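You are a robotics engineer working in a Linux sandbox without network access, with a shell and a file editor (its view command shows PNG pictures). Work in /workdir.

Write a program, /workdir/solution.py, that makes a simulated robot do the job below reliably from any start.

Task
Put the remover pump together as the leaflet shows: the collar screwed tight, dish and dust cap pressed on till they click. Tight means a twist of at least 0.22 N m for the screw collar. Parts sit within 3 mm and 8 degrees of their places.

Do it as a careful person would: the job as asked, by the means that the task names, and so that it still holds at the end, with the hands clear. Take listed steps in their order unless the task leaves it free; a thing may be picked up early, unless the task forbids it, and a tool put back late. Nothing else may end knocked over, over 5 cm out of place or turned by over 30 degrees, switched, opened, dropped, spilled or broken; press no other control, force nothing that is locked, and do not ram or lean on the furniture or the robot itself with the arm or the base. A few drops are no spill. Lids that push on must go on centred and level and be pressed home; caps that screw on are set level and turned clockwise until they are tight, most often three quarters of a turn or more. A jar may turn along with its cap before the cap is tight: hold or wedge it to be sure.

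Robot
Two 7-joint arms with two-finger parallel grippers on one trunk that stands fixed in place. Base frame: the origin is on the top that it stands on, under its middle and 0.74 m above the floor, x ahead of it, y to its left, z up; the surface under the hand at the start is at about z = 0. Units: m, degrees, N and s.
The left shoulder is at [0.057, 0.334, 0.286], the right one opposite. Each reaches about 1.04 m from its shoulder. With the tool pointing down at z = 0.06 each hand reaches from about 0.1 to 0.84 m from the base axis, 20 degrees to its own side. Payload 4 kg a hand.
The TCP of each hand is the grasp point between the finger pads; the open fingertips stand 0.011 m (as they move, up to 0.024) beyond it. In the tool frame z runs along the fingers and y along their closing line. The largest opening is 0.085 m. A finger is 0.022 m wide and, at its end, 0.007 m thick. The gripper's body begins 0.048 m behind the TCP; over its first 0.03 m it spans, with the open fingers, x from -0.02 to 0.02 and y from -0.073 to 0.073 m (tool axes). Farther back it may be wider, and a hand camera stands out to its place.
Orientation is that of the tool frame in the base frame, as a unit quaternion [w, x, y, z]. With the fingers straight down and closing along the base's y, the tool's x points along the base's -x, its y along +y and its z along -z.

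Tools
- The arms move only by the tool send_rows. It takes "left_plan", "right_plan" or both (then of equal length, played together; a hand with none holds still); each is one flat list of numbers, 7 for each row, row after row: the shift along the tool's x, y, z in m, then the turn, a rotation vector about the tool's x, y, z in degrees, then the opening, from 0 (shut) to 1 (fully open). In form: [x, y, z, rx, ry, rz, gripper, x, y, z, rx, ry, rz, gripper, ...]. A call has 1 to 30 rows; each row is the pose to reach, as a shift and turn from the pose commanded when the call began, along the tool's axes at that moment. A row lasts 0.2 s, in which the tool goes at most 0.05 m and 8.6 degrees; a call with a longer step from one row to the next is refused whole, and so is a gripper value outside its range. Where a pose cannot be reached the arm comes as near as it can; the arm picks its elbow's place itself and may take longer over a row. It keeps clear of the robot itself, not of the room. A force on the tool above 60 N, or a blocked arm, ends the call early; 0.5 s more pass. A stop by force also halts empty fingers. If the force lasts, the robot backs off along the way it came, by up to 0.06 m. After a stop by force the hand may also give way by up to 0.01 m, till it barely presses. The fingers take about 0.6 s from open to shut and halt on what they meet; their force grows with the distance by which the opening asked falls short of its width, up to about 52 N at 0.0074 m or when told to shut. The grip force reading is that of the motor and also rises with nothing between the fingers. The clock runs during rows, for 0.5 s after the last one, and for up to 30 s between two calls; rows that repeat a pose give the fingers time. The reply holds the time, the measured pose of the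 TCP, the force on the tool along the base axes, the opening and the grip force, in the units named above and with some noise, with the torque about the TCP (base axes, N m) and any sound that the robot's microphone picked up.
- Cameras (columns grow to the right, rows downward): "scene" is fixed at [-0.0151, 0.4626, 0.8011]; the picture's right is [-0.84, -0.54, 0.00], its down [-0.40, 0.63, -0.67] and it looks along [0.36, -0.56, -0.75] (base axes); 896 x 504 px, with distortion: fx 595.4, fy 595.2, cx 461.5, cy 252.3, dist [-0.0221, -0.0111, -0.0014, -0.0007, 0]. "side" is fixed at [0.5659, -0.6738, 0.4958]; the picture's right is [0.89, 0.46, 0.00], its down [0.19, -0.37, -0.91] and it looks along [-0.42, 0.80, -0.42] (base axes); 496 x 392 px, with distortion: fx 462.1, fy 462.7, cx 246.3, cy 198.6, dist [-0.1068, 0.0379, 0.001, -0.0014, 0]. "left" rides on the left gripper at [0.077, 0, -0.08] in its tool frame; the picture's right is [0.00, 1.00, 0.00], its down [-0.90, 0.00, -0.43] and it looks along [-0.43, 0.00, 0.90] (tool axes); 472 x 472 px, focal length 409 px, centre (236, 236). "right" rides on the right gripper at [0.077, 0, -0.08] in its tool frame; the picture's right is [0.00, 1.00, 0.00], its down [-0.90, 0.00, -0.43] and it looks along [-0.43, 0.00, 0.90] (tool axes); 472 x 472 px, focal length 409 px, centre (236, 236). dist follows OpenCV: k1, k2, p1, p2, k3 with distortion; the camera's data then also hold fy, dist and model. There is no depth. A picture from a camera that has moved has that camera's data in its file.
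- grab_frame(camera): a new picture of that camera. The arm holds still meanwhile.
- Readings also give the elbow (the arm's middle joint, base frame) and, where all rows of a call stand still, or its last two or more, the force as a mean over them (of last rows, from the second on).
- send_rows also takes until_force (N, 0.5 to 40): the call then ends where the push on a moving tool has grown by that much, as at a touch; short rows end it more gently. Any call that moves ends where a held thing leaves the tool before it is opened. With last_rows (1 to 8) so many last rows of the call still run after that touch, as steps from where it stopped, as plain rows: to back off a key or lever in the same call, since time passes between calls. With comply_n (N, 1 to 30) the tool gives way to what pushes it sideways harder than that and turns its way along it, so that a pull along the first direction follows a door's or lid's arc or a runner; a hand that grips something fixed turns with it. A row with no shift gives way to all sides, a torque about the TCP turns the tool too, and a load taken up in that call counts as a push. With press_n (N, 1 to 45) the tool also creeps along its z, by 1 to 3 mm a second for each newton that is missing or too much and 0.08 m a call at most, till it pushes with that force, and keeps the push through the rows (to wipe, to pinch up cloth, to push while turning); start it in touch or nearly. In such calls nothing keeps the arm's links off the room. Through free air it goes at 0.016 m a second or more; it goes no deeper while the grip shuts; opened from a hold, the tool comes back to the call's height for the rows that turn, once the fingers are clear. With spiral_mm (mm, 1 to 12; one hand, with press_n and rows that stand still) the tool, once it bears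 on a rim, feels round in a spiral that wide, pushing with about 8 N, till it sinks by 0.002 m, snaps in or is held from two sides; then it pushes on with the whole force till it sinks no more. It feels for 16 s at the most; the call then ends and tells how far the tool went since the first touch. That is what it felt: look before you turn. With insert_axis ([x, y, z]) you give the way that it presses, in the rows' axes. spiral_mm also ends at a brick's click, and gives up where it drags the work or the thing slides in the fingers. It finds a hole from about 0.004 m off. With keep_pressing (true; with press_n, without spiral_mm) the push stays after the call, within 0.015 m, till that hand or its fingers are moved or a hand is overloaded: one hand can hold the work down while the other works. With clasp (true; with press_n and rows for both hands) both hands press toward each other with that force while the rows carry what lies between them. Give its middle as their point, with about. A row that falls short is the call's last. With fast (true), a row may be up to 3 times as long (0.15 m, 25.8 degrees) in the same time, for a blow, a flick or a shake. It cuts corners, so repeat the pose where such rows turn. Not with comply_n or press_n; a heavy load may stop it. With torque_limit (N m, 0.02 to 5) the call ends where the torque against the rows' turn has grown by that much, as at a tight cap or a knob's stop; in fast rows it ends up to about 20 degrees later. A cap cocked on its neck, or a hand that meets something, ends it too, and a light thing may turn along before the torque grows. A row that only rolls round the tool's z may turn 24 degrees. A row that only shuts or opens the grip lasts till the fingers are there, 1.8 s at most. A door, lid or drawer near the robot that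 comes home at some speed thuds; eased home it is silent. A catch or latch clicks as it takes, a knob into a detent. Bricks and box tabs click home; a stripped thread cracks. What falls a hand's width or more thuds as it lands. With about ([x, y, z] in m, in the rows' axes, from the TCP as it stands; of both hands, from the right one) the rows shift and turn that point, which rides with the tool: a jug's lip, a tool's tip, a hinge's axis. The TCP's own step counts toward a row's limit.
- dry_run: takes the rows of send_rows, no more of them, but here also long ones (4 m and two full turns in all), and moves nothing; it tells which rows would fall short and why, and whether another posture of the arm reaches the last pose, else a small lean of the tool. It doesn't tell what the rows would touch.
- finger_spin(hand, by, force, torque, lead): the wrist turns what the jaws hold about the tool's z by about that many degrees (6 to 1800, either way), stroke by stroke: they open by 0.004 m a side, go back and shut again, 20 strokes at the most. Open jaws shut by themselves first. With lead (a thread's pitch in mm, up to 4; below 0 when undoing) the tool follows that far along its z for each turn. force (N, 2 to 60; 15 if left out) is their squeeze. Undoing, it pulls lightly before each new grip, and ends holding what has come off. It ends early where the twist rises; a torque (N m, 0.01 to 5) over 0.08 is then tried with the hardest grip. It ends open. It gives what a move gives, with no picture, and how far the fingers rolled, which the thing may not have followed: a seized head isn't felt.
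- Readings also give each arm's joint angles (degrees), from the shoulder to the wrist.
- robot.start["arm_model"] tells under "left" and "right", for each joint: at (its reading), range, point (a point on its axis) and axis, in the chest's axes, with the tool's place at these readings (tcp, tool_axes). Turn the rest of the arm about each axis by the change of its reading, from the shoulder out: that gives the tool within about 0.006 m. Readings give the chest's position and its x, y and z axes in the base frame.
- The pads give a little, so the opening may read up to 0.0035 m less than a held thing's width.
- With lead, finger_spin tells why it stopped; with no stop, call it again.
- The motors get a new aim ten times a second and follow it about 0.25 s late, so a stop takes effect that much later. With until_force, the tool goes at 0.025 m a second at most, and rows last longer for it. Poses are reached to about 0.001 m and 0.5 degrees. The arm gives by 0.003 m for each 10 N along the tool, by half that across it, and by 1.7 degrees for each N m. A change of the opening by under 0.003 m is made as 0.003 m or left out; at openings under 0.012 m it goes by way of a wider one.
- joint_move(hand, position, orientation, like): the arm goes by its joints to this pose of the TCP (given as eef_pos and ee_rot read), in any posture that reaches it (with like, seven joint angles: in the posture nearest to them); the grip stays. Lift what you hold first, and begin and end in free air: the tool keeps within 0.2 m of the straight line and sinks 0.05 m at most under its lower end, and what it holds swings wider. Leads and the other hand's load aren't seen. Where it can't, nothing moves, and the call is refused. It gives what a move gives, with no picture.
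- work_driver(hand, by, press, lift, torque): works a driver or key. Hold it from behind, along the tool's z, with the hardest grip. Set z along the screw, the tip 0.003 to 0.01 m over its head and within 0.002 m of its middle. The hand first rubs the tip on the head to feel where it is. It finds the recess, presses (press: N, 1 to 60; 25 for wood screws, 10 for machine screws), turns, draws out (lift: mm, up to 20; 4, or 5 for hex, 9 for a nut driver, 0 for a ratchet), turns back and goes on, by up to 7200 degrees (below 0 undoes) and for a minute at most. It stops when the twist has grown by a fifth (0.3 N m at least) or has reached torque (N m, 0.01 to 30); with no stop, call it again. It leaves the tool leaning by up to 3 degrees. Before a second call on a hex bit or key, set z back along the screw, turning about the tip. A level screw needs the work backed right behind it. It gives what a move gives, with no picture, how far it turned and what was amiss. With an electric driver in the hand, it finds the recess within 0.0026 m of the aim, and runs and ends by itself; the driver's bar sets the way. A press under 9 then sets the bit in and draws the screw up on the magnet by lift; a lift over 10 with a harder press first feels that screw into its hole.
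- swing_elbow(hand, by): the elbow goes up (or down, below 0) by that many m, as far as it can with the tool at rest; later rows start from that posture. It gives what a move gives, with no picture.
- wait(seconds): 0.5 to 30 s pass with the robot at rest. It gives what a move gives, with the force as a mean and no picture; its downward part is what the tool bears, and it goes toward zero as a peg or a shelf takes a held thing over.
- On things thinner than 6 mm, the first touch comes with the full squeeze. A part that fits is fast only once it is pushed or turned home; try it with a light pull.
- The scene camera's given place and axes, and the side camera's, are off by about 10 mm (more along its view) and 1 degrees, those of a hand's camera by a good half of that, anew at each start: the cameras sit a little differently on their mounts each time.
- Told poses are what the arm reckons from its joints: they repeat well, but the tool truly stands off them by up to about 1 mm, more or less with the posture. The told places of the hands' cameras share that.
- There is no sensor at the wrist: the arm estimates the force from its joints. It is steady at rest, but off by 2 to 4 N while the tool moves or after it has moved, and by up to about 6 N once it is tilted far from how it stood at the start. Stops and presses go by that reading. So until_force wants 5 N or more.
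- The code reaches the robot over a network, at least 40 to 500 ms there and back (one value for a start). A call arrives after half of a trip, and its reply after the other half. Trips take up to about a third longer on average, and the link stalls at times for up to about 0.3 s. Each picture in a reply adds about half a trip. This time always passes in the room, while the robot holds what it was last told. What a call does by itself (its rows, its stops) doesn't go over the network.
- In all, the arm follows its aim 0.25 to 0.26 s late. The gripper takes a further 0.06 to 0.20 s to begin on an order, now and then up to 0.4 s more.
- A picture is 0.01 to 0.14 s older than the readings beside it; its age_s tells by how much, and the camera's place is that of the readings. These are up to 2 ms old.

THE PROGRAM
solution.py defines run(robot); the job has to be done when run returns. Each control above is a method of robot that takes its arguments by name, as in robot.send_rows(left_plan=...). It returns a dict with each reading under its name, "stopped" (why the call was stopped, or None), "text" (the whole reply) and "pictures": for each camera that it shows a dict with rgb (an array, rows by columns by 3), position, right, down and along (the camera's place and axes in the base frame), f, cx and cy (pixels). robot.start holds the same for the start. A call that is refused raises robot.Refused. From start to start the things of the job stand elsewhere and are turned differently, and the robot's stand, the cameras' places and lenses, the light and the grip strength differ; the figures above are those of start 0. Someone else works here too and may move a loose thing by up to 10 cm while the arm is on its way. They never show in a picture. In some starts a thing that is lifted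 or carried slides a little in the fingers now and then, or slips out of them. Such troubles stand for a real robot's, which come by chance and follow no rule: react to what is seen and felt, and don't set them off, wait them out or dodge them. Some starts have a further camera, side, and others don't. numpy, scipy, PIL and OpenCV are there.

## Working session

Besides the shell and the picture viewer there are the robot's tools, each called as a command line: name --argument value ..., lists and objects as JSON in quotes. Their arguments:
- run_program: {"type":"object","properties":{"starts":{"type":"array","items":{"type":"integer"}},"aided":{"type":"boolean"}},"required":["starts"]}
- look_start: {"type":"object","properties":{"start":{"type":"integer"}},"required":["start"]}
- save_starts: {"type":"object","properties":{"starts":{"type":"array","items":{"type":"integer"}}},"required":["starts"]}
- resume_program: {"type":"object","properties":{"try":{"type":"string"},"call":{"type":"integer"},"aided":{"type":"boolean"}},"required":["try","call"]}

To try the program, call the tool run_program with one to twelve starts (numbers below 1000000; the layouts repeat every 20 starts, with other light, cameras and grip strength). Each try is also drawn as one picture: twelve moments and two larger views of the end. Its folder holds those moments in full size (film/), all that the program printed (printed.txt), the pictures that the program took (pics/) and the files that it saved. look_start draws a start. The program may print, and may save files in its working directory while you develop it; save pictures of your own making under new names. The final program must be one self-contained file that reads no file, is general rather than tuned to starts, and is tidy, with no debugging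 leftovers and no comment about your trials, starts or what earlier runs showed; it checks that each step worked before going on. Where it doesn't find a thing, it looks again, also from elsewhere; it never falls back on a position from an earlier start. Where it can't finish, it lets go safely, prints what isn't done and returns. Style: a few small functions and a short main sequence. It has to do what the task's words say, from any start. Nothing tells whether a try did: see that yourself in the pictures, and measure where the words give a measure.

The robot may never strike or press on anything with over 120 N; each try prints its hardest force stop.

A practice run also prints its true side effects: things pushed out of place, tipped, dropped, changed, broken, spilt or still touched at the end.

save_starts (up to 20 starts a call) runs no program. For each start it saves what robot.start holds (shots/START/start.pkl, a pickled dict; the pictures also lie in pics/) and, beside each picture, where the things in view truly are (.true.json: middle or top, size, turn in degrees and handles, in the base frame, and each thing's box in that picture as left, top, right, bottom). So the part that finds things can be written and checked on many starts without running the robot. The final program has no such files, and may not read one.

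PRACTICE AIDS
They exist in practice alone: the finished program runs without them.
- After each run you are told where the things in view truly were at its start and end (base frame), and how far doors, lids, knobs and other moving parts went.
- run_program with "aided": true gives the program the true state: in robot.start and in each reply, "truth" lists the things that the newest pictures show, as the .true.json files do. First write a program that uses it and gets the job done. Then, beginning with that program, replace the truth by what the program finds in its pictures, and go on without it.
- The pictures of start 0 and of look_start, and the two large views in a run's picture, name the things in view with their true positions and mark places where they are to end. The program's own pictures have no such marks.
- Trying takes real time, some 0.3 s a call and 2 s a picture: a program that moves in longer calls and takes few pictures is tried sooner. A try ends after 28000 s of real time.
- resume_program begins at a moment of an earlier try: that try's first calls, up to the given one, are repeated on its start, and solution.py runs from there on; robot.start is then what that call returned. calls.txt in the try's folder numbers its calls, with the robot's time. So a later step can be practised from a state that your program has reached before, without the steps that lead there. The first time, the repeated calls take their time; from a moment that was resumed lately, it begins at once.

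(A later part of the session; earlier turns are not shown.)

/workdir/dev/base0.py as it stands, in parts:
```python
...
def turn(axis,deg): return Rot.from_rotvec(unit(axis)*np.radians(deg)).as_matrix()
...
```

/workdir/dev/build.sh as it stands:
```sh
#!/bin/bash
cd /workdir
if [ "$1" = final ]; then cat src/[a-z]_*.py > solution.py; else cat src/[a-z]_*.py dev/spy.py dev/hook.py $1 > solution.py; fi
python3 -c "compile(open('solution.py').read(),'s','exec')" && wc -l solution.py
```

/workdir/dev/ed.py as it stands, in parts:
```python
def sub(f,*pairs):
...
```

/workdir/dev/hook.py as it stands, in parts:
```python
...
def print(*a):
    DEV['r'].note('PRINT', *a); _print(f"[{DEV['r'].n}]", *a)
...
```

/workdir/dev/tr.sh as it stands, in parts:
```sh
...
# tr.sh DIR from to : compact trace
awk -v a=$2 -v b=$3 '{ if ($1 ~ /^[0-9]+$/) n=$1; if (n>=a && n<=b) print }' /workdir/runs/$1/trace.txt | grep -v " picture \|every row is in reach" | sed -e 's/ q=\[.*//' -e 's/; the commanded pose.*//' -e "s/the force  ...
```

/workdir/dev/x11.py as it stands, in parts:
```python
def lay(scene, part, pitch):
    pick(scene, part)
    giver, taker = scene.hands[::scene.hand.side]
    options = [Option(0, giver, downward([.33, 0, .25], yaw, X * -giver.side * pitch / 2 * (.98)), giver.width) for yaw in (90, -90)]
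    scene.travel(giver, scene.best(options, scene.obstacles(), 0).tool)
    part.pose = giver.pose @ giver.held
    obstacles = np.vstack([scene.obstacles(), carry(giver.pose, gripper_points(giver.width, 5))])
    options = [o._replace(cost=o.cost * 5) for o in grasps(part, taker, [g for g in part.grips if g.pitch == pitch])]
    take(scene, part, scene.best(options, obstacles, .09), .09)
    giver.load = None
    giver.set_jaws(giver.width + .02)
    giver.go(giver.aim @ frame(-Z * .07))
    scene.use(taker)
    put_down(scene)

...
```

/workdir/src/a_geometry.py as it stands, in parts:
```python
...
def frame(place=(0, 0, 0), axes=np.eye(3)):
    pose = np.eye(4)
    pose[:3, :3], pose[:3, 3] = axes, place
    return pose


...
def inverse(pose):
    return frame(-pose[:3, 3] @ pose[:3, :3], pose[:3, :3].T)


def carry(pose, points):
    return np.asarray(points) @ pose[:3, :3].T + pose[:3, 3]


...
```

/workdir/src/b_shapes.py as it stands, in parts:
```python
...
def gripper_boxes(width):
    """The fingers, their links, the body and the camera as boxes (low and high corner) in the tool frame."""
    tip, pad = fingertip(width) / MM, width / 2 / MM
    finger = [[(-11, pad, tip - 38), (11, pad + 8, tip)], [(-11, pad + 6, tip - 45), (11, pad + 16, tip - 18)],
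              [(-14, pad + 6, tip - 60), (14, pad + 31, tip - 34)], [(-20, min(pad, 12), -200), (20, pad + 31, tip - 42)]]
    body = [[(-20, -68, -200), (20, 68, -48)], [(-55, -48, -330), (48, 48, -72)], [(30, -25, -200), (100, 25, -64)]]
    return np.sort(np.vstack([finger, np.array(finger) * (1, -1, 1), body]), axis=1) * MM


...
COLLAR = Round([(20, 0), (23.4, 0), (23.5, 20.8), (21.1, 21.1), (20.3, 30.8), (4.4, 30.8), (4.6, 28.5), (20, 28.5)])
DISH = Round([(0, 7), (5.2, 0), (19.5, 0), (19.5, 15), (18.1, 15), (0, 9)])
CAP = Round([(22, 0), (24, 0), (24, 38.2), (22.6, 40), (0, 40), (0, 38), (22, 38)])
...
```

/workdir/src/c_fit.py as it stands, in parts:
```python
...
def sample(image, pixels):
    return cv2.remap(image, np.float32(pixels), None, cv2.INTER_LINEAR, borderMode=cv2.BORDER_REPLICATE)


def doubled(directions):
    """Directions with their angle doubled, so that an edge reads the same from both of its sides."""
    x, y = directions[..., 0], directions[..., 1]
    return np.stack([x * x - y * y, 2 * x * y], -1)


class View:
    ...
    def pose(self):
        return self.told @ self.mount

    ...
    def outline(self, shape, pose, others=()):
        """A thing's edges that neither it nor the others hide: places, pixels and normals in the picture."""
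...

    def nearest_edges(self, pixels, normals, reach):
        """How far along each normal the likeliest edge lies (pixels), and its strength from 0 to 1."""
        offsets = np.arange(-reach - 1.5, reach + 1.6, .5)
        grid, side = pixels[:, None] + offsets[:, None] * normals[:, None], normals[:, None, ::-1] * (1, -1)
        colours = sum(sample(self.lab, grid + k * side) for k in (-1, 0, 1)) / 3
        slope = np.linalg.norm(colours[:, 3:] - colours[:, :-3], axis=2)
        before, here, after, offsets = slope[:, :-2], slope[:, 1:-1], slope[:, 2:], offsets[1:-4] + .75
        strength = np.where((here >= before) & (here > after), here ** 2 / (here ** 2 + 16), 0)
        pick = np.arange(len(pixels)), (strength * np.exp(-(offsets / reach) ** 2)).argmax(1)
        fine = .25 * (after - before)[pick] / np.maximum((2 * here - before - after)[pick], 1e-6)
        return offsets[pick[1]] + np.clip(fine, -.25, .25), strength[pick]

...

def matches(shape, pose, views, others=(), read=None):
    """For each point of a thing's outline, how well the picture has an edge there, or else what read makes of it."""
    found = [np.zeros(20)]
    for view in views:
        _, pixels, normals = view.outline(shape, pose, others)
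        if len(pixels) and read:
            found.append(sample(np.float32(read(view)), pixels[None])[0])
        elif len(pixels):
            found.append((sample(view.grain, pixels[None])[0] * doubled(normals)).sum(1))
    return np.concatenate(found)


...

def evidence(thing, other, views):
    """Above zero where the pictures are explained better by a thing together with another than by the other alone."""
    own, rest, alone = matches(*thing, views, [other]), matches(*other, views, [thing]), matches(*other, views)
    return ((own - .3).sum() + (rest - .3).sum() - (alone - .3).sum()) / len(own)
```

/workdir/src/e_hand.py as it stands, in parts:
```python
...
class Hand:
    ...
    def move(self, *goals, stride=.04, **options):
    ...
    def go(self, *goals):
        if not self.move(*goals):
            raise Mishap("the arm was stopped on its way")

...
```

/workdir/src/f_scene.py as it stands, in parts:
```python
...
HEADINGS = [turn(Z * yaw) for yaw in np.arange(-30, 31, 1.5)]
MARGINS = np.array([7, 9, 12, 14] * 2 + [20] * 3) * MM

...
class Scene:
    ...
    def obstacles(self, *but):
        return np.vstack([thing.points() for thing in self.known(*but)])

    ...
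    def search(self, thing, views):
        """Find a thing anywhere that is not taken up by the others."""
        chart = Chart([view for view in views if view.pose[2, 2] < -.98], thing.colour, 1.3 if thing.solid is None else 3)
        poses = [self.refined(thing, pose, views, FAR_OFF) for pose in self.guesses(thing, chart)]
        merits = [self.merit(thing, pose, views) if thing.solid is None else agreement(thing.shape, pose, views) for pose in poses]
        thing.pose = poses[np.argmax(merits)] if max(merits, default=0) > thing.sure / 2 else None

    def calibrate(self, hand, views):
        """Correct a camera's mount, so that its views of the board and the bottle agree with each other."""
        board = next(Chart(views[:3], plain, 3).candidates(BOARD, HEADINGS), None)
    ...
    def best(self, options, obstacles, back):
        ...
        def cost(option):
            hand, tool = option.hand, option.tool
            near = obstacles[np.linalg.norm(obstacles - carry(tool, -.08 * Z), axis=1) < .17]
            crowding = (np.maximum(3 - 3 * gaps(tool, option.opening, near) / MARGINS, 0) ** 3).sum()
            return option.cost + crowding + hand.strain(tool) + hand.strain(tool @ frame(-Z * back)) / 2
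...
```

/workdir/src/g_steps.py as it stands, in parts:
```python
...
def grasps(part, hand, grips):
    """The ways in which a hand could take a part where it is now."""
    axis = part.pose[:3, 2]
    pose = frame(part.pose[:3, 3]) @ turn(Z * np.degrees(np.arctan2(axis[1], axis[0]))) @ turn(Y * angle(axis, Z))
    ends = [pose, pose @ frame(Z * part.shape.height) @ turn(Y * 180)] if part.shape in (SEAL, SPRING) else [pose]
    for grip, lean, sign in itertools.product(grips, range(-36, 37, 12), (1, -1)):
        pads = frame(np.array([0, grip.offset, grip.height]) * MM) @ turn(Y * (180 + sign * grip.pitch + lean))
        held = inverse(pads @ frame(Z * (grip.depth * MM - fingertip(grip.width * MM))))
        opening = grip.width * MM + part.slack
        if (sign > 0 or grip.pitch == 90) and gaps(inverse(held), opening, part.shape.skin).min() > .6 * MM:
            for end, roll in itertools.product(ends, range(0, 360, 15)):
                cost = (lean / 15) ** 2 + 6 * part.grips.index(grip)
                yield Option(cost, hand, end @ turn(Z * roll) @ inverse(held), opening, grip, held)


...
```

```bash
cd /workdir && dev/t 034_start11 29 36 190; dev/t 034_start7 38 80 260 | grep -v "w=85\|measure \(board\|bottle\|leaflet\|cap\|dish\|barrel\|plunger\|spring\|seal\)"; dev/t 034_start3 262 279 300
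```

```text
## calibrate right 0.70 0.56 [ -8.8   2.1 -15.7] [0.15 0.1  0.56]  err=[0.1 -1.3 -0.5] tt=0
## measure board [276.4 87.7 -0.0] tilt 0.0 moved [0.1 0.0 -0.0] agr 0.66  
## measure bottle [316.4 93.6 10.1] tilt 0.0 moved [0.3 0.9 0.1] agr 0.68  err=[0.4 -0.4 -0.4] tt=0 
## search leaflet 1.7s [451.5 98.3 0.0] tilt 0 agr 0.75 
## search collar 6.5s [378.2 -24.0 6.2] tilt 17 agr 0.67  err=[0.6 -0.8 -0.0] tt=16
## search seal 2.3s [233.4 181.0 18.0] tilt 0 agr 0.76  err=[0.4 0.0 -0.0] tt=0
## search plunger 2.1s [343.7 320.1 9.9] tilt 0 agr 0.58  err=[-0.3 0.1 -0.1] tt=0
## search cap 6.3s [291.6 -113.4 10.2] tilt 0 agr 0.69  err=[-0.4 -1.4 0.2] tt=0
## search barrel 10.3s [410.6 332.7 3.5] tilt 79 agr 0.54  err=[0.8 0.6 0.6] tt=78
## search dish 3.5s [234.5 26.4 10.0] tilt 0 agr 0.77  err=[0.5 -0.6 -0.5] tt=0
## search spring 3.1s [297.1 160.4 10.0] tilt 0 agr 0.40  err=[0.1 0.4 -0.0] tt=0
## best pick 296 right cost 0.5 strain 0.2 span 0.53 [-1.0 17.0 0.0 -118.0 -10.0] gaps [31 33 23 21 19 37 51 52 21 30 22] 0 0.3s
31 r p=[424.3 -21.9 158.6] F=[-0.3 1.5 -1.5] w=59.2/0.1  
## measure collar [377.9 -24.3 6.7] tilt 16.0 moved [-0.3 -0.3 0.5] agr 0.70  err=[0.1 -1.3 0.5] tt=16 
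## measure collar [380.3 -27.3 0.0] tilt 0.0 moved [-2.4 -3.5 0.0] agr 0.44  err=[-1.7 -4.3 -5.6] tt=16 
33 r p=[398.2 -23.7 78.7] F=[0.6 -0.5 2.0] w=59.2/0.0 {uf: 9} 
## measure collar [384.5 -23.0 5.8] tilt 18.5 moved [6.6 1.2 -0.9] agr -0.06  err=[-24.6 -56.8 5.4] tt=0 
## measure collar [390.6 -20.7 -0.0] tilt 0.0 moved [8.4 3.5 -0.0] agr -0.04  err=[-23.4 -54.7 0.4] tt=0 
35 r p=[424.5 -22.4 159.3] F=[-0.9 0.0 0.6] w=59.2/0.1  
## PRINT LAY FAILED collar 90 it is not where it was
36 r p=[301.0 -619.2 339.8] F=[0.4 1.2 1.3] w=59.2/0.1  
38 r p=[333.0 -5.1 235.9] F=[0.8 -1.2 -0.5] w=46.4/31.0  
39 r p=[330.4 0.3 249.8] F=[3.1 -1.9 -0.5] w=46.4/31.2  
40 dry_run left hand would fall short: row 2 3 4 5 (row 2: joint 4 at its end (1 is at the shoulder); short by 0.082 m and 15.0 degrees; no clear posture reaches the last pose from here; it does with the tool turned by [5.0 0.0 -14.0] degrees about the base ax
41 dry_run left hand would fall short: row 3 4 5 6 7 8 9 (row 3: joint 4 at its end (1 is at the shoulder); short by 0.004 m and 1.0 degrees; no clear posture reaches the last pose from here; it does with the tool turned by [3.0 11.0 -10.0] degrees about the b
## best lay 336 left cost 33.2 strain 0.3 span 0.57 [-39.0 68.0 0.0 68.0 -61.0] gaps [13 31 38 18 4 10 13 8 28 -29 25] 90 0.4s
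43 l p=[413.3 94.3 256.4] F=[-1.0 0.9 -4.4] w=59.2/0.1  
44 l p=[418.5 69.1 258.5] F=[0.8 0.5 -2.7] w=59.2/0.2  ['the left wrist leant on something up to 21 N']
## PRINT LAY FAILED collar 90 the arm was stopped on its way
45 r p=[299.8 -620.9 338.7] F=[2.5 -1.4 -0.5] w=46.4/31.2  ['the left wrist leant on something up to 21 N']
## best put_down 680 right cost 4.2 strain 0.1 span 0.36 [0.0 0.0 0.0 -135.0 -37.0] gaps [29 34 43 41 53 46 38 42 50 43 36] None 0.8s
47 r p=[298.6 -72.1 139.7] F=[2.1 0.4 -0.7] w=46.4/31.3  ['the left wrist leant on something up to 20 N']
48 r p=[299.0 -72.0 90.2] F=[1.6 -2.4 1.4] w=46.4/31.0 {uf: 5} ['the left wrist leant on something up to 19 N']
49 r p=[298.6 -73.3 40.1] F=[1.4 -1.7 0.3] w=46.4/31.2 {uf: 5} ['the left wrist leant on something up to 20 N']
50 r p=[299.3 -72.5 39.3] F=[1.8 -0.5 0.2] w=46.4/31.5 {uf: 5} ['the left wrist leant on something up to 19 N' ": FORCE
51 r p=[298.8 -73.0 39.3] F=[0.9 -0.9 0.1] w=61.6/0.0  
52 r p=[299.8 -73.5 140.1] F=[1.0 -0.2 -0.1] w=61.6/0.0  
53 r p=[301.9 -620.6 340.7] F=[2.0 -0.3 -2.2] w=61.6/0.0  
54 l p=[269.1 319.3 264.5] F=[-0.1 1.8 -0.3] w=59.2/0.1  
62 r p=[269.9 -320.7 265.5] F=[3.4 -1.1 1.0] w=61.6/0.1  
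## search collar 6.7s [299.1 -72.9 10.1] tilt 0 agr 0.79  err=[0.1 0.1 0.5] tt=0
## PRINT collar true tilt 0 seen 0
## best pick 336 right cost 0.0 strain 0.0 span 0.36 [0.0 0.0 0.0 -163.0 -65.0] gaps [34 29 21 20 56 51 38 35 37 54 73] 0 0.4s
74 r p=[301.0 -73.9 170.2] F=[1.2 -2.0 -0.3] w=59.2/0.1  
## measure collar [298.5 -73.0 10.1] tilt 0.0 moved [-0.7 -0.1 -0.0] agr 0.68  err=[-0.5 -0.0 0.5] tt=0 
76 r p=[297.1 -72.1 84.9] F=[2.0 -1.8 0.4] w=59.2/0.0 {uf: 9} 
## measure collar [295.9 -73.0 10.1] tilt 0.0 moved [-2.5 -0.0 0.0] agr 0.02  err=[63.9 -15.0 0.5] tt=0 
78 r p=[299.2 -72.7 169.8] F=[2.8 -1.1 -1.2] w=59.2/0.0  
## PRINT trouble collar 90 it is not where it was
79 r p=[300.3 -621.0 339.0] F=[2.2 -0.8 -1.7] w=59.2/0.2  
262 r p=[304.7 -108.6 94.6] F=[0.0 0.4 -0.8] w=59.2/0.0 {uf: 9} 
## measure collar [304.4 -109.3 40.8] tilt 180.0 moved [-0.2 0.1 0.0] agr 0.73  err=[0.4 -0.3 0.4] tt=180 
## take collar [304.5 -109.3 40.8] tilt 180.0 moved [0.1 -0.0 0.1] agr 0.77  err=[0.5 -0.3 0.4] tt=180 
264 r p=[304.5 -109.8 49.9] F=[-0.6 0.7 -1.1] w=59.2/0.0 {uf: 9} 
265 r p=[305.1 -108.8 50.1] F=[-0.9 1.2 -0.1] w=46.4/38.2  
266 dry_run right hand would fall short: row 6 (row 6: joint 6 7 at its end (1 is at the shoulder); short by 0.018 m and 17.0 degrees; another posture of the arm reaches the last pose)
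## best hand_over 80 right cost 2.0 strain 1.4 span 0.32 [81.0 -0.0 0.0 -90.0 50.0] gaps [99 99 99 99 99 99 99 99 99 99 99] None 0.1s
268 r p=[363.5 -11.6 196.1] F=[0.1 -1.0 0.0] w=46.4/38.8  
269 r p=[370.0 -0.4 199.9] F=[0.8 -1.4 1.7] w=46.4/38.4  
## best hand_over 168 left cost 0.0 strain 0.1 span 0.35 [-100.0 0.0 -0.0 165.0 18.0] gaps [15 25 37 40 16 27 36 31 25 31 64] 0 0.2s
271 l p=[371.6 125.9 177.1] F=[-0.8 -3.2 3.8] w=59.2/0.1  
## measure collar [371.0 8.1 197.4] tilt 100.7 moved [1.0 -0.5 -0.1] agr 0.68  err=[0.7 0.3 -0.4] tt=100 
273 l p=[369.8 82.4 183.3] F=[-0.9 -2.8 0.6] w=59.2/0.0 {uf: 9} 
## measure collar [371.0 8.2 197.5] tilt 100.8 moved [-0.0 0.0 0.1] agr 0.61  err=[0.7 0.3 -0.4] tt=100 
## take collar [371.1 8.1 197.4] tilt 100.6 moved [0.1 -0.0 -0.1] agr 0.67  err=[0.7 0.2 -0.4] tt=100 
275 l p=[370.2 37.8 191.5] F=[-1.6 -4.4 1.7] w=59.2/0.2 {uf: 9} 
276 l p=[370.3 38.2 192.0] F=[-1.0 -4.0 2.9] w=46.8/48.0  
277 r p=[369.6 -0.7 199.5] F=[0.9 -2.4 1.4] w=66.4/0.0  
278 r p=[371.0 -10.5 202.9] F=[1.9 -0.9 1.4] w=66.4/0.0  ['right hand out of reach approached as far as the arm can: row 1 (row 1: joint 6 7 at its end (1 is at the shoulder); short by 0.024 m and 0.0 degrees)']
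## PRINT trouble collar 180 the arm was stopped on its way
279 r p=[305.1 -604.9 338.3] F=[0.7 -0.8 -0.6] w=66.4/0.0  ['right hand out of reach approached as far as the arm can: row 19 (row 19: joint 1 at its end (1 is at the shoulder); short by 0.016 m and 3.0 degrees)']
```

```bash
cd /workdir && cat > /tmp/e2.py <<'EOF'
exec(open('/workdir/dev/ed.py').read())
sub('c_fit.py', '''def evidence(thing''', '''def end_up(shape, pose, views, proof):
    """A pose that stands on either end: upside down if the edges that only the underside has agree better than proof."""
    down, up = sorted((pose, reversed_pose(shape, pose)), key=lambda way: way[2, 2])
    found = [0, 0, 0]
    for view in views:
        _, pixels, normals = view.outline(shape, down)
        own = cKDTree(view.outline(shape, up)[1]).query(pixels)[0] > 4
        if own.any():
            found += list(view.edge_match(pixels[own], normals[own]))
    return down if np.mean(found) > proof else up


def evidence(thing''',
'''            found.append((sample(view.grain, pixels[None])[0] * doubled(normals)).sum(1))''', '''            found.append(view.edge_match(pixels, normals))''',
'''    def nearest_edges(self''', '''    def edge_match(self, pixels, normals):
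        return (sample(self.grain, pixels[None])[0] * doubled(normals)).sum(1)

    def nearest_edges(self''',
'''def matches(shape''', '''def reversed_pose(shape, pose):
    return pose @ frame(Z * shape.height) @ turn(Y * 180)


def matches(shape''')
sub('g_steps.py', '[pose, pose @ frame(Z * part.shape.height) @ turn(Y * 180)]', '[pose, reversed_pose(part.shape, pose)]',
 'giver.go(giver.aim @ frame(-Z * .07))', 'giver.move(giver.aim @ frame(-Z * .07))')
sub('b_shapes.py', '(-55, -48, -330)', '(-55, -48, -370)')
sub('f_scene.py', '''            near = obstacles[np.linalg.norm(obstacles - carry(tool, -.08 * Z), axis=1) < .17]
''', '''            x, y, z = carry(inverse(tool), obstacles).T
            near = obstacles[(np.abs(x - .02) < .1) & (np.abs(y) < .09) & (z < .04)]
''', '''if max(merits, default=0) > thing.sure / 2 else None
''', '''if max(merits, default=0) > thing.sure / 2 else None
        if thing.shape in UNDERSIDE_PROOF and thing.pose is not None and abs(thing.pose[2, 2]) > .8:
            thing.pose = end_up(thing.shape, thing.pose, chart.views, UNDERSIDE_PROOF[thing.shape])
''', '''MARGINS = ''', '''UNDERSIDE_PROOF = {COLLAR: .25, DISH: .42, CAP: .08}
MARGINS = ''')
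EOF
python3 /tmp/e2.py; sed -i "s/o.cost \* 5/o.cost * 2/" dev/x11.py; dev/build.sh dev/x11.py
```

```text
1394 solution.py
```

run_program --starts '[7,11,24,26,32]' --aided true

```text
start 7: the program ran to its end; ended at 669 s after 326 calls; force stops 0; side effects: none; picture: runs/035_start7/film.png
truly, at the start (base frame, m): neck seal middle [0.232, 0.141, 0.02], turned -89.0 degrees; pump barrel middle [0.395, 0.228, 0.015], turned 60.0 degrees; coil spring middle [0.356, 0.136, 0.024], turned -123.0 degrees; pump plunger middle [0.235, 0.079, 0.026], turned 78.0 degrees; screw collar middle [0.353, -0.029, 0.025], turned 39.0 degrees; pump dish middle [0.24, 0.025, 0.018], turned 29.0 degrees; dust cap middle [0.271, -0.163, 0.03], turned -104.0 degrees; remover pump leaflet middle [0.543, 0.055, 0.133], turned -89.0 degrees; pump bottle middle [0.313, 0.052, 0.051], turned -89.0 degrees; ribbon reel middle [0.572, -0.265, 0.015], turned 1.0 degrees; small work board middle [0.273, 0.051, 0.037], turned -89.0 degrees; ribbon reel middle [0.534, -0.396, 0.015], turned 1.0 degrees; wrapping paper pack middle [0.558, 0.485, 0.016], turned -86.0 degrees
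truly, at the end (base frame, m): neck seal middle [0.232, 0.141, 0.02], turned -89.0 degrees; pump barrel middle [0.394, 0.228, 0.015], turned 60.0 degrees; coil spring middle [0.356, 0.136, 0.024], turned -123.0 degrees; pump plunger middle [0.235, 0.079, 0.026], turned 78.0 degrees; screw collar middle [0.299, -0.051, 0.025], turned 23.0 degrees; pump dish middle [0.224, -0.052, 0.018], turned 30.0 degrees; dust cap middle [0.256, -0.127, 0.03], turned -170.0 degrees; pump bottle middle [0.313, 0.052, 0.051], turned -89.0 degrees; remover pump leaflet middle [0.543, 0.055, 0.133], turned -89.0 degrees; small work board middle [0.273, 0.051, 0.037], turned -89.0 degrees; purple shorts middle [0.251, 0.6, 0.037], its own corners (two of the hem, then the upper outer ends) [[0.241, 0.554, 0.005], [0.372, 0.565, 0.005], [0.368, 0.669, 0.01], [0.22, 0.693, 0.006]], the middle of its top edge [0.326, 0.621, 0.005], 18% lying open; washing tub middle [0.272, 0.606, 0.043], turned 1.0 degrees; ribbon reel middle [0.572, -0.265, 0.015], turned 1.0 degrees; wrapping paper pack middle [0.558, 0.485, 0.016], turned -86.0 degrees
[57] LAY FAILED collar 90 the fingers missed it
[84] collar true tilt 0 seen 0
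[102] OK collar 90
[167] cap true tilt 180 seen 180
[200] OK cap 180
[268] dish true tilt 180 seen 180
[277] trouble dish 180 the arm was stopped on its way
[282] dish true tilt 180 seen 180
[307] OK dish 180

start 11: the program ran to its end; ended at 861 s after 361 calls; force stops 0; side effects: none; picture: runs/035_start11/film.png
truly, at the start (base frame, m): neck seal middle [0.233, 0.181, 0.02], turned -88.0 degrees; pump barrel middle [0.398, 0.291, 0.011], turned -15.0 degrees; coil spring middle [0.297, 0.16, 0.024], turned -119.0 degrees; pump plunger middle [0.344, 0.32, 0.026], turned -100.0 degrees; screw collar middle [0.382, -0.023, 0.021], turned 134.0 degrees; pump dish middle [0.234, 0.027, 0.018], turned 82.0 degrees; dust cap middle [0.292, -0.112, 0.03], turned -119.0 degrees; pump bottle middle [0.316, 0.094, 0.051], turned -88.0 degrees; remover pump leaflet middle [0.546, 0.101, 0.133], turned -88.0 degrees; small work board middle [0.276, 0.092, 0.037], turned -88.0 degrees; ribbon reel middle [0.582, -0.218, 0.015], turned 2.0 degrees
truly, at the end (base frame, m): neck seal middle [0.233, 0.181, 0.02], turned -88.0 degrees; pump barrel middle [0.398, 0.291, 0.011], turned -15.0 degrees; coil spring middle [0.297, 0.16, 0.024], turned -119.0 degrees; pump plunger middle [0.344, 0.32, 0.026], turned -100.0 degrees; screw collar middle [0.307, -0.013, 0.025], turned 94.0 degrees; pump dish middle [0.232, -0.016, 0.018], turned 45.0 degrees; dust cap middle [0.286, -0.082, 0.03], turned -145.0 degrees; purple shorts middle [0.242, 0.64, 0.038], its own corners (two of the hem, then the upper outer ends) [[0.233, 0.594, 0.005], [0.364, 0.608, 0.005], [0.358, 0.712, 0.01], [0.209, 0.733, 0.006]], the middle of its top edge [0.317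, 0.663, 0.005], 18% lying open; washing tub middle [0.263, 0.647, 0.043], turned 2.0 degrees; pump bottle middle [0.316, 0.094, 0.051], turned -88.0 degrees; small work board middle [0.276, 0.092, 0.037], turned -88.0 degrees; ribbon reel middle [0.582, -0.218, 0.015], turned 2.0 degrees; remover pump leaflet middle [0.546, 0.101, 0.133], turned -88.0 degrees; ribbon reel middle [0.546, -0.349, 0.015], turned 2.0 degrees; wrapping paper pack middle [0.552, 0.532, 0.016], turned -85.0 degrees
[83] collar true tilt 106 seen 87
[116] OK collar 90
[178] cap true tilt 180 seen 180
[184] trouble cap 180 it is not where it was
[199] cap true tilt 180 seen 180
[236] OK cap 180
[303] dish true tilt 180 seen 180
[312] trouble dish 180 the arm was stopped on its way
[317] dish true tilt 180 seen 180
[342] OK dish 180

start 24: the program ran to its end; ended at 853 s after 366 calls; force stops 0; side effects: none; picture: runs/035_start24/film.png
truly, at the start (base frame, m): neck seal middle [0.284, 0.041, 0.02], turned -92.0 degrees; pump barrel middle [0.377, -0.207, 0.021], turned -24.0 degrees; coil spring middle [0.431, -0.006, 0.014], turned -41.0 degrees; pump plunger middle [0.287, -0.168, 0.026], turned -94.0 degrees; screw collar middle [0.366, 0.085, 0.025], turned 101.0 degrees; pump dish middle [0.29, -0.041, 0.018], turned 64.0 degrees; dust cap middle [0.446, -0.097, 0.02], turned 161.0 degrees; pump bottle middle [0.361, -0.052, 0.051], turned -92.0 degrees; remover pump leaflet middle [0.591, -0.058, 0.133], turned -92.0 degrees; small work board middle [0.321, -0.05, 0.037], turned -92.0 degrees; wrapping paper pack middle [0.624, 0.371, 0.016], turned -89.0 degrees; purple shorts middle [0.322, 0.498, 0.038], its own corners (two of the hem, then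 the upper outer ends) [[0.31, 0.453, 0.005], [0.441, 0.459, 0.005], [0.442, 0.563, 0.01], [0.295, 0.593, 0.006]], the middle of its top edge [0.398, 0.517, 0.005], 18% lying open; washing tub middle [0.343, 0.504, 0.043], turned -2.0 degrees
truly, at the end (base frame, m): neck seal middle [0.284, 0.041, 0.02], turned -92.0 degrees; pump barrel middle [0.377, -0.207, 0.021], turned -24.0 degrees; coil spring middle [0.431, -0.006, 0.014], turned -41.0 degrees; pump plunger middle [0.287, -0.168, 0.026], turned -94.0 degrees; screw collar middle [0.343, -0.149, 0.025], turned -61.0 degrees; pump dish middle [0.271, -0.021, 0.018], turned -117.0 degrees; dust cap middle [0.307, 0.124, 0.03], turned -111.0 degrees; pump bottle middle [0.361, -0.052, 0.051], turned -92.0 degrees; small work board middle [0.321, -0.05, 0.037], turned -92.0 degrees; purple shorts middle [0.322, 0.498, 0.038], its own corners (two of the hem, then the upper outer ends) [[0.31, 0.453, 0.005], [0.441, 0.459, 0.005], [0.442, 0.563, 0.01], [0.295, 0.593, 0.006]], the middle of its top edge [0.398, 0.517, 0.005], 18% lying open; washing tub middle [0.343, 0.504, 0.043], turned -2.0 degrees; remover pump leaflet middle [0.591, -0.058, 0.133], turned -92.0 degrees
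[76] collar true tilt 106 seen 86
[101] trouble collar 90 the fingers missed it
[118] collar true tilt 90 seen 90
[148] OK collar 90
[210] cap true tilt 180 seen 180
[246] OK cap 180
[312] dish true tilt 180 seen 180
[350] OK dish 180

start 26: the program ran to its end; ended at 531 s after 254 calls; force stops 0; side effects: rp dish on the floor; picture: runs/035_start26/film.png
truly, at the start (base frame, m): neck seal middle [0.214, 0.128, 0.02], turned -97.0 degrees; pump barrel middle [0.379, 0.064, 0.011], turned -111.0 degrees; coil spring middle [0.347, 0.029, 0.006], turned -97.0 degrees; pump plunger middle [0.24, 0.246, 0.026], turned 104.0 degrees; screw collar middle [0.375, 0.139, 0.015], turned -138.0 degrees; pump dish middle [0.19, -0.05, 0.018], turned -97.0 degrees; dust cap middle [0.215, -0.173, 0.03], turned -118.0 degrees; remover pump leaflet middle [0.51, 0.002, 0.133], turned -97.0 degrees; pump bottle middle [0.282, 0.029, 0.051], turned -97.0 degrees; ribbon reel middle [0.497, -0.319, 0.015], turned -7.0 degrees; small work board middle [0.243, 0.034, 0.037], turned -97.0 degrees; wrapping paper pack middle [0.582, 0.426, 0.016], turned -94.0 degrees
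truly, at the end (base frame, m): neck seal middle [0.214, 0.128, 0.02], turned -97.0 degrees; pump barrel middle [0.379, 0.064, 0.011], turned -111.0 degrees; coil spring middle [0.347, 0.029, 0.006], turned -97.0 degrees; pump plunger middle [0.24, 0.246, 0.026], turned 104.0 degrees; screw collar middle [0.21, -0.038, 0.025], turned 124.0 degrees; pump dish middle [0.59, -0.579, -0.732], turned -105.0 degrees; dust cap middle [0.25, -0.117, 0.03], turned 70.0 degrees; pump bottle middle [0.282, 0.029, 0.051], turned -97.0 degrees; small work board middle [0.243, 0.034, 0.037], turned -97.0 degrees; purple shorts middle [0.293, 0.581, 0.038], its own corners (two of the hem, then the upper outer ends) [[0.277, 0.537, 0.005], [0.408, 0.53, 0.005], [0.419, 0.634, 0.01], [0.275, 0.677, 0.006]], the middle of its top edge [0.371, 0.592, 0.005], 18% lying open; remover pump leaflet middle [0.51, 0.002, 0.133], turned -97.0 degrees; washing tub middle [0.315, 0.585, 0.043], turned -7.0 degrees
[80] cap true tilt 90 seen 92
[112] OK cap 90
[179] dish true tilt 180 seen 180
[188] trouble dish 180 the arm was stopped on its way
[190] dish true tilt 180 seen 180
[193] trouble dish 180 the arm was stopped on its way
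[194] dish true tilt 180 seen 180
[197] trouble dish 180 the arm was stopped on its way
[198] dish true tilt 180 seen 180
[201] trouble dish 180 the arm was stopped on its way
[206] LAY FAILED collar 180 it slipped out of the fingers
[222] collar true tilt 0 seen 0
[239] OK collar 180

start 32: the program ran to its end; ended at 727 s after 322 calls; force stops 0; side effects: none; picture: runs/035_start32/film.png
truly, at the start (base frame, m): neck seal middle [0.246, 0.009, 0.02], turned -96.0 degrees; pump barrel middle [0.377, -0.006, 0.016], turned 106.0 degrees; coil spring middle [0.291, 0.054, 0.024], turned 152.0 degrees; pump plunger middle [0.261, 0.16, 0.016], turned -170.0 degrees; screw collar middle [0.325, -0.166, 0.025], turned 83.0 degrees; pump dish middle [0.242, -0.06, 0.018], turned -167.0 degrees; dust cap middle [0.385, -0.21, 0.02], turned -15.0 degrees; remover pump leaflet middle [0.545, -0.123, 0.133], turned -96.0 degrees; pump bottle middle [0.316, -0.089, 0.051], turned -96.0 degrees; wrapping paper pack middle [0.612, 0.31, 0.016], turned -93.0 degrees; small work board middle [0.276, -0.085, 0.037], turned -96.0 degrees; ribbon reel middle [0.533, -0.436, 0.015], turned -6.0 degrees
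truly, at the end (base frame, m): neck seal middle [0.246, 0.009, 0.02], turned -96.0 degrees; pump barrel middle [0.377, -0.008, 0.016], turned 105.0 degrees; coil spring middle [0.291, 0.054, 0.024], turned 152.0 degrees; pump plunger middle [0.261, 0.16, 0.016], turned -170.0 degrees; screw collar middle [0.261, -0.209, 0.025], turned 62.0 degrees; pump dish middle [0.228, -0.053, 0.018], turned 135.0 degrees; dust cap middle [0.252, 0.095, 0.03], turned 86.0 degrees; pump bottle middle [0.316, -0.089, 0.051], turned -96.0 degrees; remover pump leaflet middle [0.545, -0.123, 0.133], turned -96.0 degrees; small work board middle [0.276, -0.085, 0.037], turned -96.0 degrees; purple shorts middle [0.322, 0.462, 0.038], its own corners (two of the hem, then the upper outer ends) [[0.306, 0.418, 0.005], [0.437, 0.413, 0.005], [0.447, 0.516, 0.01], [0.303, 0.558, 0.006]], the middle of its top edge [0.4, 0.474, 0.005], 18% lying open; washing tub middle [0.343, 0.466, 0.043], turned -6.0 degrees
[57] LAY FAILED collar 90 the fingers missed it
[87] collar true tilt 0 seen 0
[107] OK collar 90
[168] cap true tilt 180 seen 180
[203] OK cap 180
[269] dish true tilt 180 seen 180
[305] OK dish 180
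```

```bash
cd /workdir && f(){ awk -v a=$2 -v b=$3 '/^[0-9]/{n=$1} n>=a&&n<=b' runs/$1/trace.txt | sed -e 's/ M=\[[^]]*\]//' -e 's/ t=[0-9.]*//' | grep -v "picture\|## measure" | cut -c1-400; }; f 035_start26 186 207; echo; f 035_start7 274 286; echo; f 035_start11 310 320
```

```text
186 r p=[209.7 -35.0 39.3] F=[0.5 0.2 0.4] w=38.5/24.4   q=[58 32 -5 127 8 20 24]
187 dry_run every row is in reach
## best hand_over 80 right cost 3.1 strain 0.2 span 0.34 [99.0, -0.0, 0.0, -90.0, 50.0] gaps [99, 99, 82, 49, 99, 99, 99, 98, 34, 30, 95] None 0.1s
188 r p=[373.3 4.8 204.1] F=[3.4 -2.7 5.9] w=38.5/24.8  ['the right upper arm leant on something up to 50 N' 'hardest press of base trunk or arm so far: 45 N' 'stops so far: 1' 'stopped in row 17 (right hand): the arm was blocked (upper arm on something outside); the commanded pose is now the measured one'] q=[-43 107 -76 126 -22 8 134]
## PRINT trouble dish 180 the arm was stopped on its way
189 r p=[304.8 -591.3 333.7] F=[-0.2 0.8 1.2] w=38.5/24.7  ['hardest press of base trunk or arm so far: 45 N' 'stops so far: 1'] q=[-86 14 -46 90 6 83 62]
190 r p=[299.6 -619.3 339.4] F=[0.3 1.5 0.0] w=38.5/24.8  ['hardest press of base trunk or arm so far: 45 N' 'stops so far: 1'] q=[-86 13 -45 89 9 81 60]
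## PRINT dish true tilt 180 seen 180
191 dry_run every row is in reach
## best hand_over 80 right cost 3.1 strain 0.4 span 0.34 [99.0, -0.0, 0.0, -90.0, 50.0] gaps [99, 99, 82, 49, 99, 99, 99, 98, 34, 30, 95] None 0.1s
192 r p=[366.0 -28.7 206.5] F=[2.6 -2.9 7.4] w=38.5/24.7  ['hardest press of base trunk or arm so far: 45 N' 'stops so far: 1'] q=[-49 103 -74 128 -25 11 132]
193 r p=[366.8 -21.0 202.5] F=[3.6 -2.7 5.1] w=38.5/24.8  ['the right upper arm leant on something up to 39 N' 'hardest press of base trunk or arm so far: 45 N' 'stops so far: 2' 'stopped in row 1 (right hand): the arm was blocked (upper arm on something outside); the commanded pose is now the measured one'] q=[-48 105 -74 128 -24 10 133]
## PRINT trouble dish 180 the arm was stopped on its way
194 r p=[299.8 -620.6 339.7] F=[1.1 0.5 1.0] w=38.5/24.6  ['the right upper arm leant on something up to 6 N' 'hardest press of base trunk or arm so far: 45 N' 'stops so far: 2'] q=[-86 13 -45 89 9 81 60]
## PRINT dish true tilt 180 seen 180
195 dry_run every row is in reach
## best hand_over 80 right cost 3.1 strain 0.4 span 0.34 [99.0, -0.0, 0.0, -90.0, 50.0] gaps [99, 99, 82, 49, 99, 99, 99, 98, 34, 30, 95] None 0.1s
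196 r p=[365.3 -29.3 207.9] F=[4.5 -2.9 7.0] w=38.5/24.7  ['hardest press of base trunk or arm so far: 45 N' 'stops so far: 2'] q=[-49 102 -74 129 -27 11 133]
197 r p=[367.3 -18.5 203.8] F=[3.4 -2.0 6.5] w=38.5/24.1  ['the right upper arm leant on something up to 31 N' 'hardest press of base trunk or arm so far: 45 N' 'stops so far: 3' 'stopped in row 1 (right hand): the arm was blocked (upper arm on something outside); the commanded pose is now the measured one'] q=[-47 105 -74 127 -25 11 135]
## PRINT trouble dish 180 the arm was stopped on its way
198 r p=[300.3 -620.0 339.2] F=[1.6 -0.5 -0.3] w=38.5/24.4  ['the right upper arm leant on something up to 6 N' 'hardest press of base trunk or arm so far: 45 N' 'stops so far: 3'] q=[-85 13 -44 89 9 81 60]
## PRINT dish true tilt 180 seen 180
199 dry_run every row is in reach
## best hand_over 80 right cost 3.1 strain 0.4 span 0.34 [99.0, -0.0, 0.0, -90.0, 50.0] gaps [99, 99, 82, 49, 99, 99, 99, 98, 34, 30, 95] None 0.1s
200 r p=[365.6 -28.9 207.3] F=[2.7 -2.1 7.0] w=38.5/24.3  ['hardest press of base trunk or arm so far: 45 N' 'stops so far: 3'] q=[-49 102 -74 129 -27 11 133]
201 r p=[367.1 -14.8 202.2] F=[3.9 -2.4 5.8] w=38.5/24.7  ['the right upper arm leant on something up to 58 N' 'hardest press of base trunk or arm so far: 54 N' 'stops so far: 4' 'stopped in row 1 (right hand): the arm was blocked (upper arm on something outside); the commanded pose is now the measured one'] q=[-47 105 -74 127 -25 10 135]
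## PRINT trouble dish 180 the arm was stopped on its way
202 r p=[302.0 -592.1 333.4] F=[0.4 -0.3 1.0] w=38.5/24.6  ['the right upper arm leant on something up to 12 N' 'hardest press of base trunk or arm so far: 54 N' 'stops so far: 4'] q=[-86 13 -45 90 6 82 63]
203 r p=[300.2 -619.6 340.5] F=[0.7 1.3 0.7] w=38.5/24.4  ['hardest press of base trunk or arm so far: 54 N' 'stops so far: 4'] q=[-85 13 -43 89 9 81 60]
204 dry_run every row is in reach
## best pick 216 right cost 0.0 strain 0.5 span 0.57 [0.0, 0.0, 0.0, 1.0, 90.0] gaps [14, 27, 40, 47, 11, 8, 12, 17, 42, 32, 20] 0 0.2s
205 r p=[377.2 139.6 159.8] F=[-0.2 -0.2 0.3] w=59.5/0.1  ['heard: thud thud' 'hardest press of base trunk or arm so far: 54 N' 'stops so far: 4'] q=[28 56 -63 71 49 79 92]
206 r p=[375.7 137.8 160.3] F=[1.1 -0.7 0.3] w=59.5/0.1  ['hardest press of base trunk or arm so far: 54 N' 'stops so far: 4'] q=[28 56 -63 71 49 79 92]
## PRINT LAY FAILED collar 180 it slipped out of the fingers
207 r p=[303.6 -583.0 331.1] F=[0.3 -0.2 0.8] w=59.5/0.1  ['hardest press of base trunk or arm so far: 54 N' 'stops so far: 4'] q=[-80 8 -39 94 5 78 68]

274 r p=[225.1 -26.8 39.0] F=[1.3 -2.5 0.1] w=51.2/0.1 {'until_force': 9}  q=[43 35 -24 124 32 26 -3]
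275 r p=[225.0 -26.9 38.9] F=[1.5 -1.8 1.3] w=38.9/32.2   q=[43 35 -24 124 32 26 -3]
276 dry_run every row is in reach
## best hand_over 80 right cost 3.1 strain 0.2 span 0.34 [99.0, -0.0, 0.0, -90.0, 50.0] gaps [99, 99, 99, 99, 99, 99, 99, 99, 88, 86, 99] None 0.1s
277 r p=[378.7 -12.7 196.4] F=[5.2 -1.4 -2.2] w=38.9/31.1  ['the right upper arm leant on something up to 133 N' 'stops so far: 1' 'stopped in row 17 (right hand): the arm was blocked; the commanded pose is now the measured one'] q=[-45 101 -80 126 33 9 82]
## PRINT trouble dish 180 the arm was stopped on its way
278 r p=[306.4 -590.7 328.4] F=[3.5 -1.8 -1.3] w=38.9/31.6  ['the right upper arm leant on something up to 63 N' 'stops so far: 1'] q=[-101 29 -82 90 25 88 41]
279 r p=[299.9 -619.2 340.2] F=[1.2 -0.3 -1.7] w=38.9/31.5  ['stops so far: 1'] q=[-103 27 -81 88 27 87 41]
280 r p=[300.3 -619.1 370.3] F=[3.3 -1.2 -2.9] w=38.9/31.7  ['stops so far: 1'] q=[-102 26 -81 83 26 92 42]
281 r p=[300.3 -619.9 339.4] F=[2.5 -0.9 -2.0] w=38.9/31.5  ['stops so far: 1'] q=[-51 9 0 90 0 80 70]
282 r p=[300.0 -619.8 340.3] F=[2.6 -0.2 -1.5] w=38.9/31.6  ['stops so far: 1'] q=[-51 9 0 90 0 80 70]
## PRINT dish true tilt 180 seen 180
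283 dry_run every row is in reach
## best hand_over 80 right cost 3.1 strain 0.4 span 0.34 [99.0, -0.0, 0.0, -90.0, 50.0] gaps [99, 99, 99, 99, 99, 99, 99, 99, 88, 86, 99] None 0.1s
284 r p=[367.5 -28.5 207.4] F=[4.0 -1.8 -1.7] w=38.9/31.5  ['stops so far: 1'] q=[-43 87 -59 128 -69 29 174]
285 r p=[369.4 -0.9 199.9] F=[4.3 -0.5 -2.7] w=38.9/31.5  ['the right upper arm leant on something up to 43 N' 'stops so far: 1'] q=[-42 101 -67 126 -61 19 175]
286 dry_run every row is in reach
## best hand_over 168 left cost 0.6 strain 0.0 span 0.38 [-77.0, 16.0, 0.0, 155.0, 10.0] gaps [10, 25, 38, 36, 12, 22, 32, 35, 61, 80, 64] 0 0.2s

310 r p=[230.5 -15.4 38.3] F=[-0.7 0.6 0.8] w=38.0/39.3   q=[55 34 -7 122 9 23 14]
311 dry_run every row is in reach
## best hand_over 80 right cost 3.1 strain 0.2 span 0.34 [99.0, -0.0, 0.0, -90.0, 50.0] gaps [99, 99, 99, 99, 99, 99, 99, 99, 98, 81, 99] None 0.1s
312 r p=[377.7 -8.9 197.7] F=[-0.7 0.0 1.1] w=38.0/39.5  ['the right upper arm leant on something up to 132 N' 'stops so far: 1' 'stopped in row 17 (right hand): the arm was blocked; the commanded pose is now the measured one'] q=[-45 101 -77 126 -4 8 119]
## PRINT trouble dish 180 the arm was stopped on its way
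313 r p=[303.0 -590.9 332.5] F=[-1.4 -1.0 -0.4] w=38.4/40.2  ['the right upper arm leant on something up to 38 N' 'stops so far: 1'] q=[-93 17 -58 90 10 83 58]
314 r p=[300.3 -619.7 339.0] F=[-1.4 1.4 0.1] w=38.4/40.2  ['stops so far: 1'] q=[-93 16 -56 89 13 82 56]
315 r p=[300.2 -619.4 369.5] F=[-0.4 -0.9 0.9] w=38.4/40.5  ['stops so far: 1'] q=[-92 15 -56 84 12 87 57]
316 r p=[299.5 -620.0 339.8] F=[1.2 0.4 0.9] w=38.4/40.0  ['stops so far: 1'] q=[-51 9 0 90 0 80 70]
317 r p=[300.9 -619.9 340.1] F=[-0.8 -0.6 -1.0] w=38.4/40.2  ['stops so far: 1'] q=[-51 9 0 90 0 80 70]
## PRINT dish true tilt 180 seen 180
318 dry_run every row is in reach
## best hand_over 80 right cost 3.1 strain 0.4 span 0.34 [99.0, -0.0, 0.0, -90.0, 50.0] gaps [99, 99, 99, 99, 99, 99, 99, 99, 98, 81, 99] None 0.1s
319 r p=[367.3 -29.7 206.9] F=[0.9 0.6 0.6] w=38.4/41.1  ['stops so far: 1'] q=[-43 86 -59 129 -70 29 175]
320 r p=[370.4 -0.3 200.2] F=[-0.8 0.6 0.2] w=38.4/40.5  ['the right upper arm leant on something up to 37 N' 'stops so far: 1'] q=[-42 101 -66 126 -61 20 175]
```

```bash
cd /workdir && grep -l "leant" runs/*/trace.txt; python3 - <<'EOF'
import re,glob,numpy as np
rows=[]
for f in sorted(glob.glob('runs/02[67]*/trace.txt')+glob.glob('runs/03[1345]*/trace.txt')):
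    best=None;last=''
    for l in open(f):
        if l.startswith('## best'): last=l[8:95].split(' gaps')[0]
        m=re.search(r'^(\d+) ([lr]) .*p=(\[.*?\]).* q=\[(.*)\]',l)
        if m:
            q=list(map(int,m[4].split()))
            if best is None or abs(q[1])>abs(best[0]): best=(q[1],f[5:-10],m[1],m[2],m[3],q,last)
    rows.append(best)
rows.sort(key=lambda r:-abs(r[0]))
for r in rows[:26]: print(*r)
print(len(rows),np.median([abs(r[0]) for r in rows]))
EOF
```

```text
runs/034_start7/trace.txt
runs/035_start11/trace.txt
runs/035_start26/trace.txt
runs/035_start7/trace.txt
108 035_start7 137 l [329.6 70.5 252.2] [-56, 108, -97, 137, 69, 22, 26] lay 168 right cost 25.3 strain 0.1 span 0.35 [89.0, 20.0, 0.0, -167.0, -19.0]
107 035_start26 188 r [373.3 4.8 204.1] [-43, 107, -76, 126, -22, 8, 134] hand_over 80 right cost 3.1 strain 0.2 span 0.34 [99.0, -0.0, 0.0, -90.0, 50.0]
103 035_start24 174 r [329.9 -0.4 250.7] [-42, 103, -90, 138, -60, -12, 158] lay 2 right cost 0.0 strain 4.5 span 0.28 [88.0, -0.0, 0.0, -90.0, 50.0]
101 035_start11 312 r [377.7 -8.9 197.7] [-45, 101, -77, 126, -4, 8, 119] hand_over 80 right cost 3.1 strain 0.2 span 0.34 [99.0, -0.0, 0.0, -90.0, 50.0]
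101 035_start32 132 r [329.0 0.5 250.0] [-42, 101, -89, 138, -54, -10, 153] lay 2 right cost 0.0 strain 4.5 span 0.28 [88.0, -0.0, 0.0, -90.0, 50.0]
99 034_start11 102 l [329.9 69.5 252.1] [-57, 99, -88, 137, 48, 12, 48] lay 168 right cost 63.2 strain 0.2 span 0.35 [90.0, 19.0, 0.0, -168.0, -19.0]
99 034_start3 222 r [329.9 0.6 250.7] [-42, 99, -88, 138, -50, -9, 148] lay 2 right cost 0.0 strain 4.8 span 0.28 [88.0, -0.0, 0.0, -90.0, 50.0]
99 034_start7 219 r [329.7 1.4 250.2] [-42, 99, -87, 138, -41, -9, 139] lay 2 right cost 0.0 strain 4.7 span 0.28 [88.0, -0.0, 0.0, -90.0, 50.0]
96 034_start0 212 r [329.5 0.5 250.6] [-42, 96, -84, 138, -18, -7, 116] lay 2 right cost 0.0 strain 4.8 span 0.28 [88.0, -0.0, 0.0, -90.0, 50.0]
73 033_start233 217 r [254.1 -37.4 121.7] [9, 73, -102, 118, 69, 92, 86] line_up 24 right cost 0.0 strain 0.0 span 0.39 [-4.0, -11.0, 0.0, -21.0, 57.0]
72 031_start113 181 r [257.2 -38.0 124.5] [9, 72, -101, 117, 68, 91, 87] line_up 24 right cost 0.0 strain 0.0 span 0.39 [-4.0, -11.0, 0.0, -20.0, 58.0]
72 031_start86 219 r [282.2 32.0 118.4] [15, 72, -94, 104, 70, 89, 97] line_up 24 right cost 0.0 strain 0.0 span 0.47 [0.0, 0.0, 0.0, -32.0, 55.0]
72 031_start93 206 r [254.1 -37.3 125.0] [9, 72, -102, 117, 68, 91, 87] line_up 24 right cost 0.0 strain 0.0 span 0.39 [-4.0, -11.0, 0.0, -21.0, 56.0]
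72 033_start215 257 l [350.8 -190.5 27.4] [90, 72, 71, 73, -67, 78, 52] pick 240 left cost 0.0 strain 0.4 span 0.60 [0.0, 0.0, 0.0, 106.0, 22.0]
72 033_start253 144 r [301.4 -131.2 37.6] [-10, 72, -81, 118, 64, 73, 57] pick 256 right cost 0.9 strain 0.5 span 0.38 [-2.0, 12.0, 0.0, -21.0, 90.0]
71 026_start74 191 r [319.5 6.6 123.1] [9, 71, -94, 104, 70, 89, 97] line_up 24 right cost 0.0 strain 0.0 span 0.46 [9.0, 8.0, 0.0, -49.0, 53.0]
71 027_start73 219 r [255.5 -35.3 120.8] [9, 71, -99, 117, 68, 89, 88] line_up 24 right cost 0.0 strain 0.0 span 0.39 [-4.0, -11.0, 0.0, -20.0, 57.0]
71 027_start80 136 r [381.8 104.9 35.1] [23, 71, -67, 78, 63, 76, 77] pick 510 right cost 0.7 strain 0.5 span 0.57 [-3.0, 2.0, 0.0, -8.0, 84.0]
71 027_start82 318 r [359.9 15.5 121.5] [8, 71, -92, 98, 70, 89, 102] line_up 24 right cost 0.0 strain 0.0 span 0.50 [0.0, 0.0, 0.0, -22.0, 74.0]
71 031_start102 179 r [361.8 18.9 121.1] [8, 71, -92, 97, 71, 89, 103] line_up 24 right cost 0.0 strain 0.0 span 0.50 [-0.0, -0.0, 0.0, -18.0, 78.0]
71 031_start109 183 r [313.9 -47.4 122.6] [2, 71, -98, 112, 69, 90, 91] line_up 24 right cost 0.0 strain 0.0 span 0.43 [-0.0, -0.0, 0.0, -26.0, 71.0]
70 026_start46 207 r [282.4 31.4 122.8] [14, 70, -94, 104, 69, 88, 98] line_up 24 right cost 0.0 strain 0.0 span 0.47 [-0.0, 0.0, 0.0, -145.0, -58.0]
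70 026_start56 177 r [333.3 46.6 124.3] [13, 70, -91, 96, 70, 89, 103] line_up 24 right cost 0.0 strain 0.0 span 0.51 [0.0, -0.0, 0.0, -102.0, -10.0]
70 033_start213 288 r [262.2 -39.9 123.2] [7, 70, -99, 117, 68, 88, 89] line_up 24 right cost 0.0 strain 0.0 span 0.39 [-4.0, -11.0, 0.0, -22.0, 57.0]
69 027_start61 210 r [333.1 83.7 121.3] [19, 69, -86, 90, 68, 87, 108] line_up 24 right cost 0.0 strain 0.0 span 0.53 [-0.0, 0.0, 0.0, -115.0, -26.0]
69 033_start216 177 r [336.5 45.7 123.4] [13, 69, -89, 96, 69, 87, 104] line_up 24 right cost 0.0 strain 0.0 span 0.51 [-0.0, 0.0, 0.0, -103.0, -11.0]
51 69.0
```

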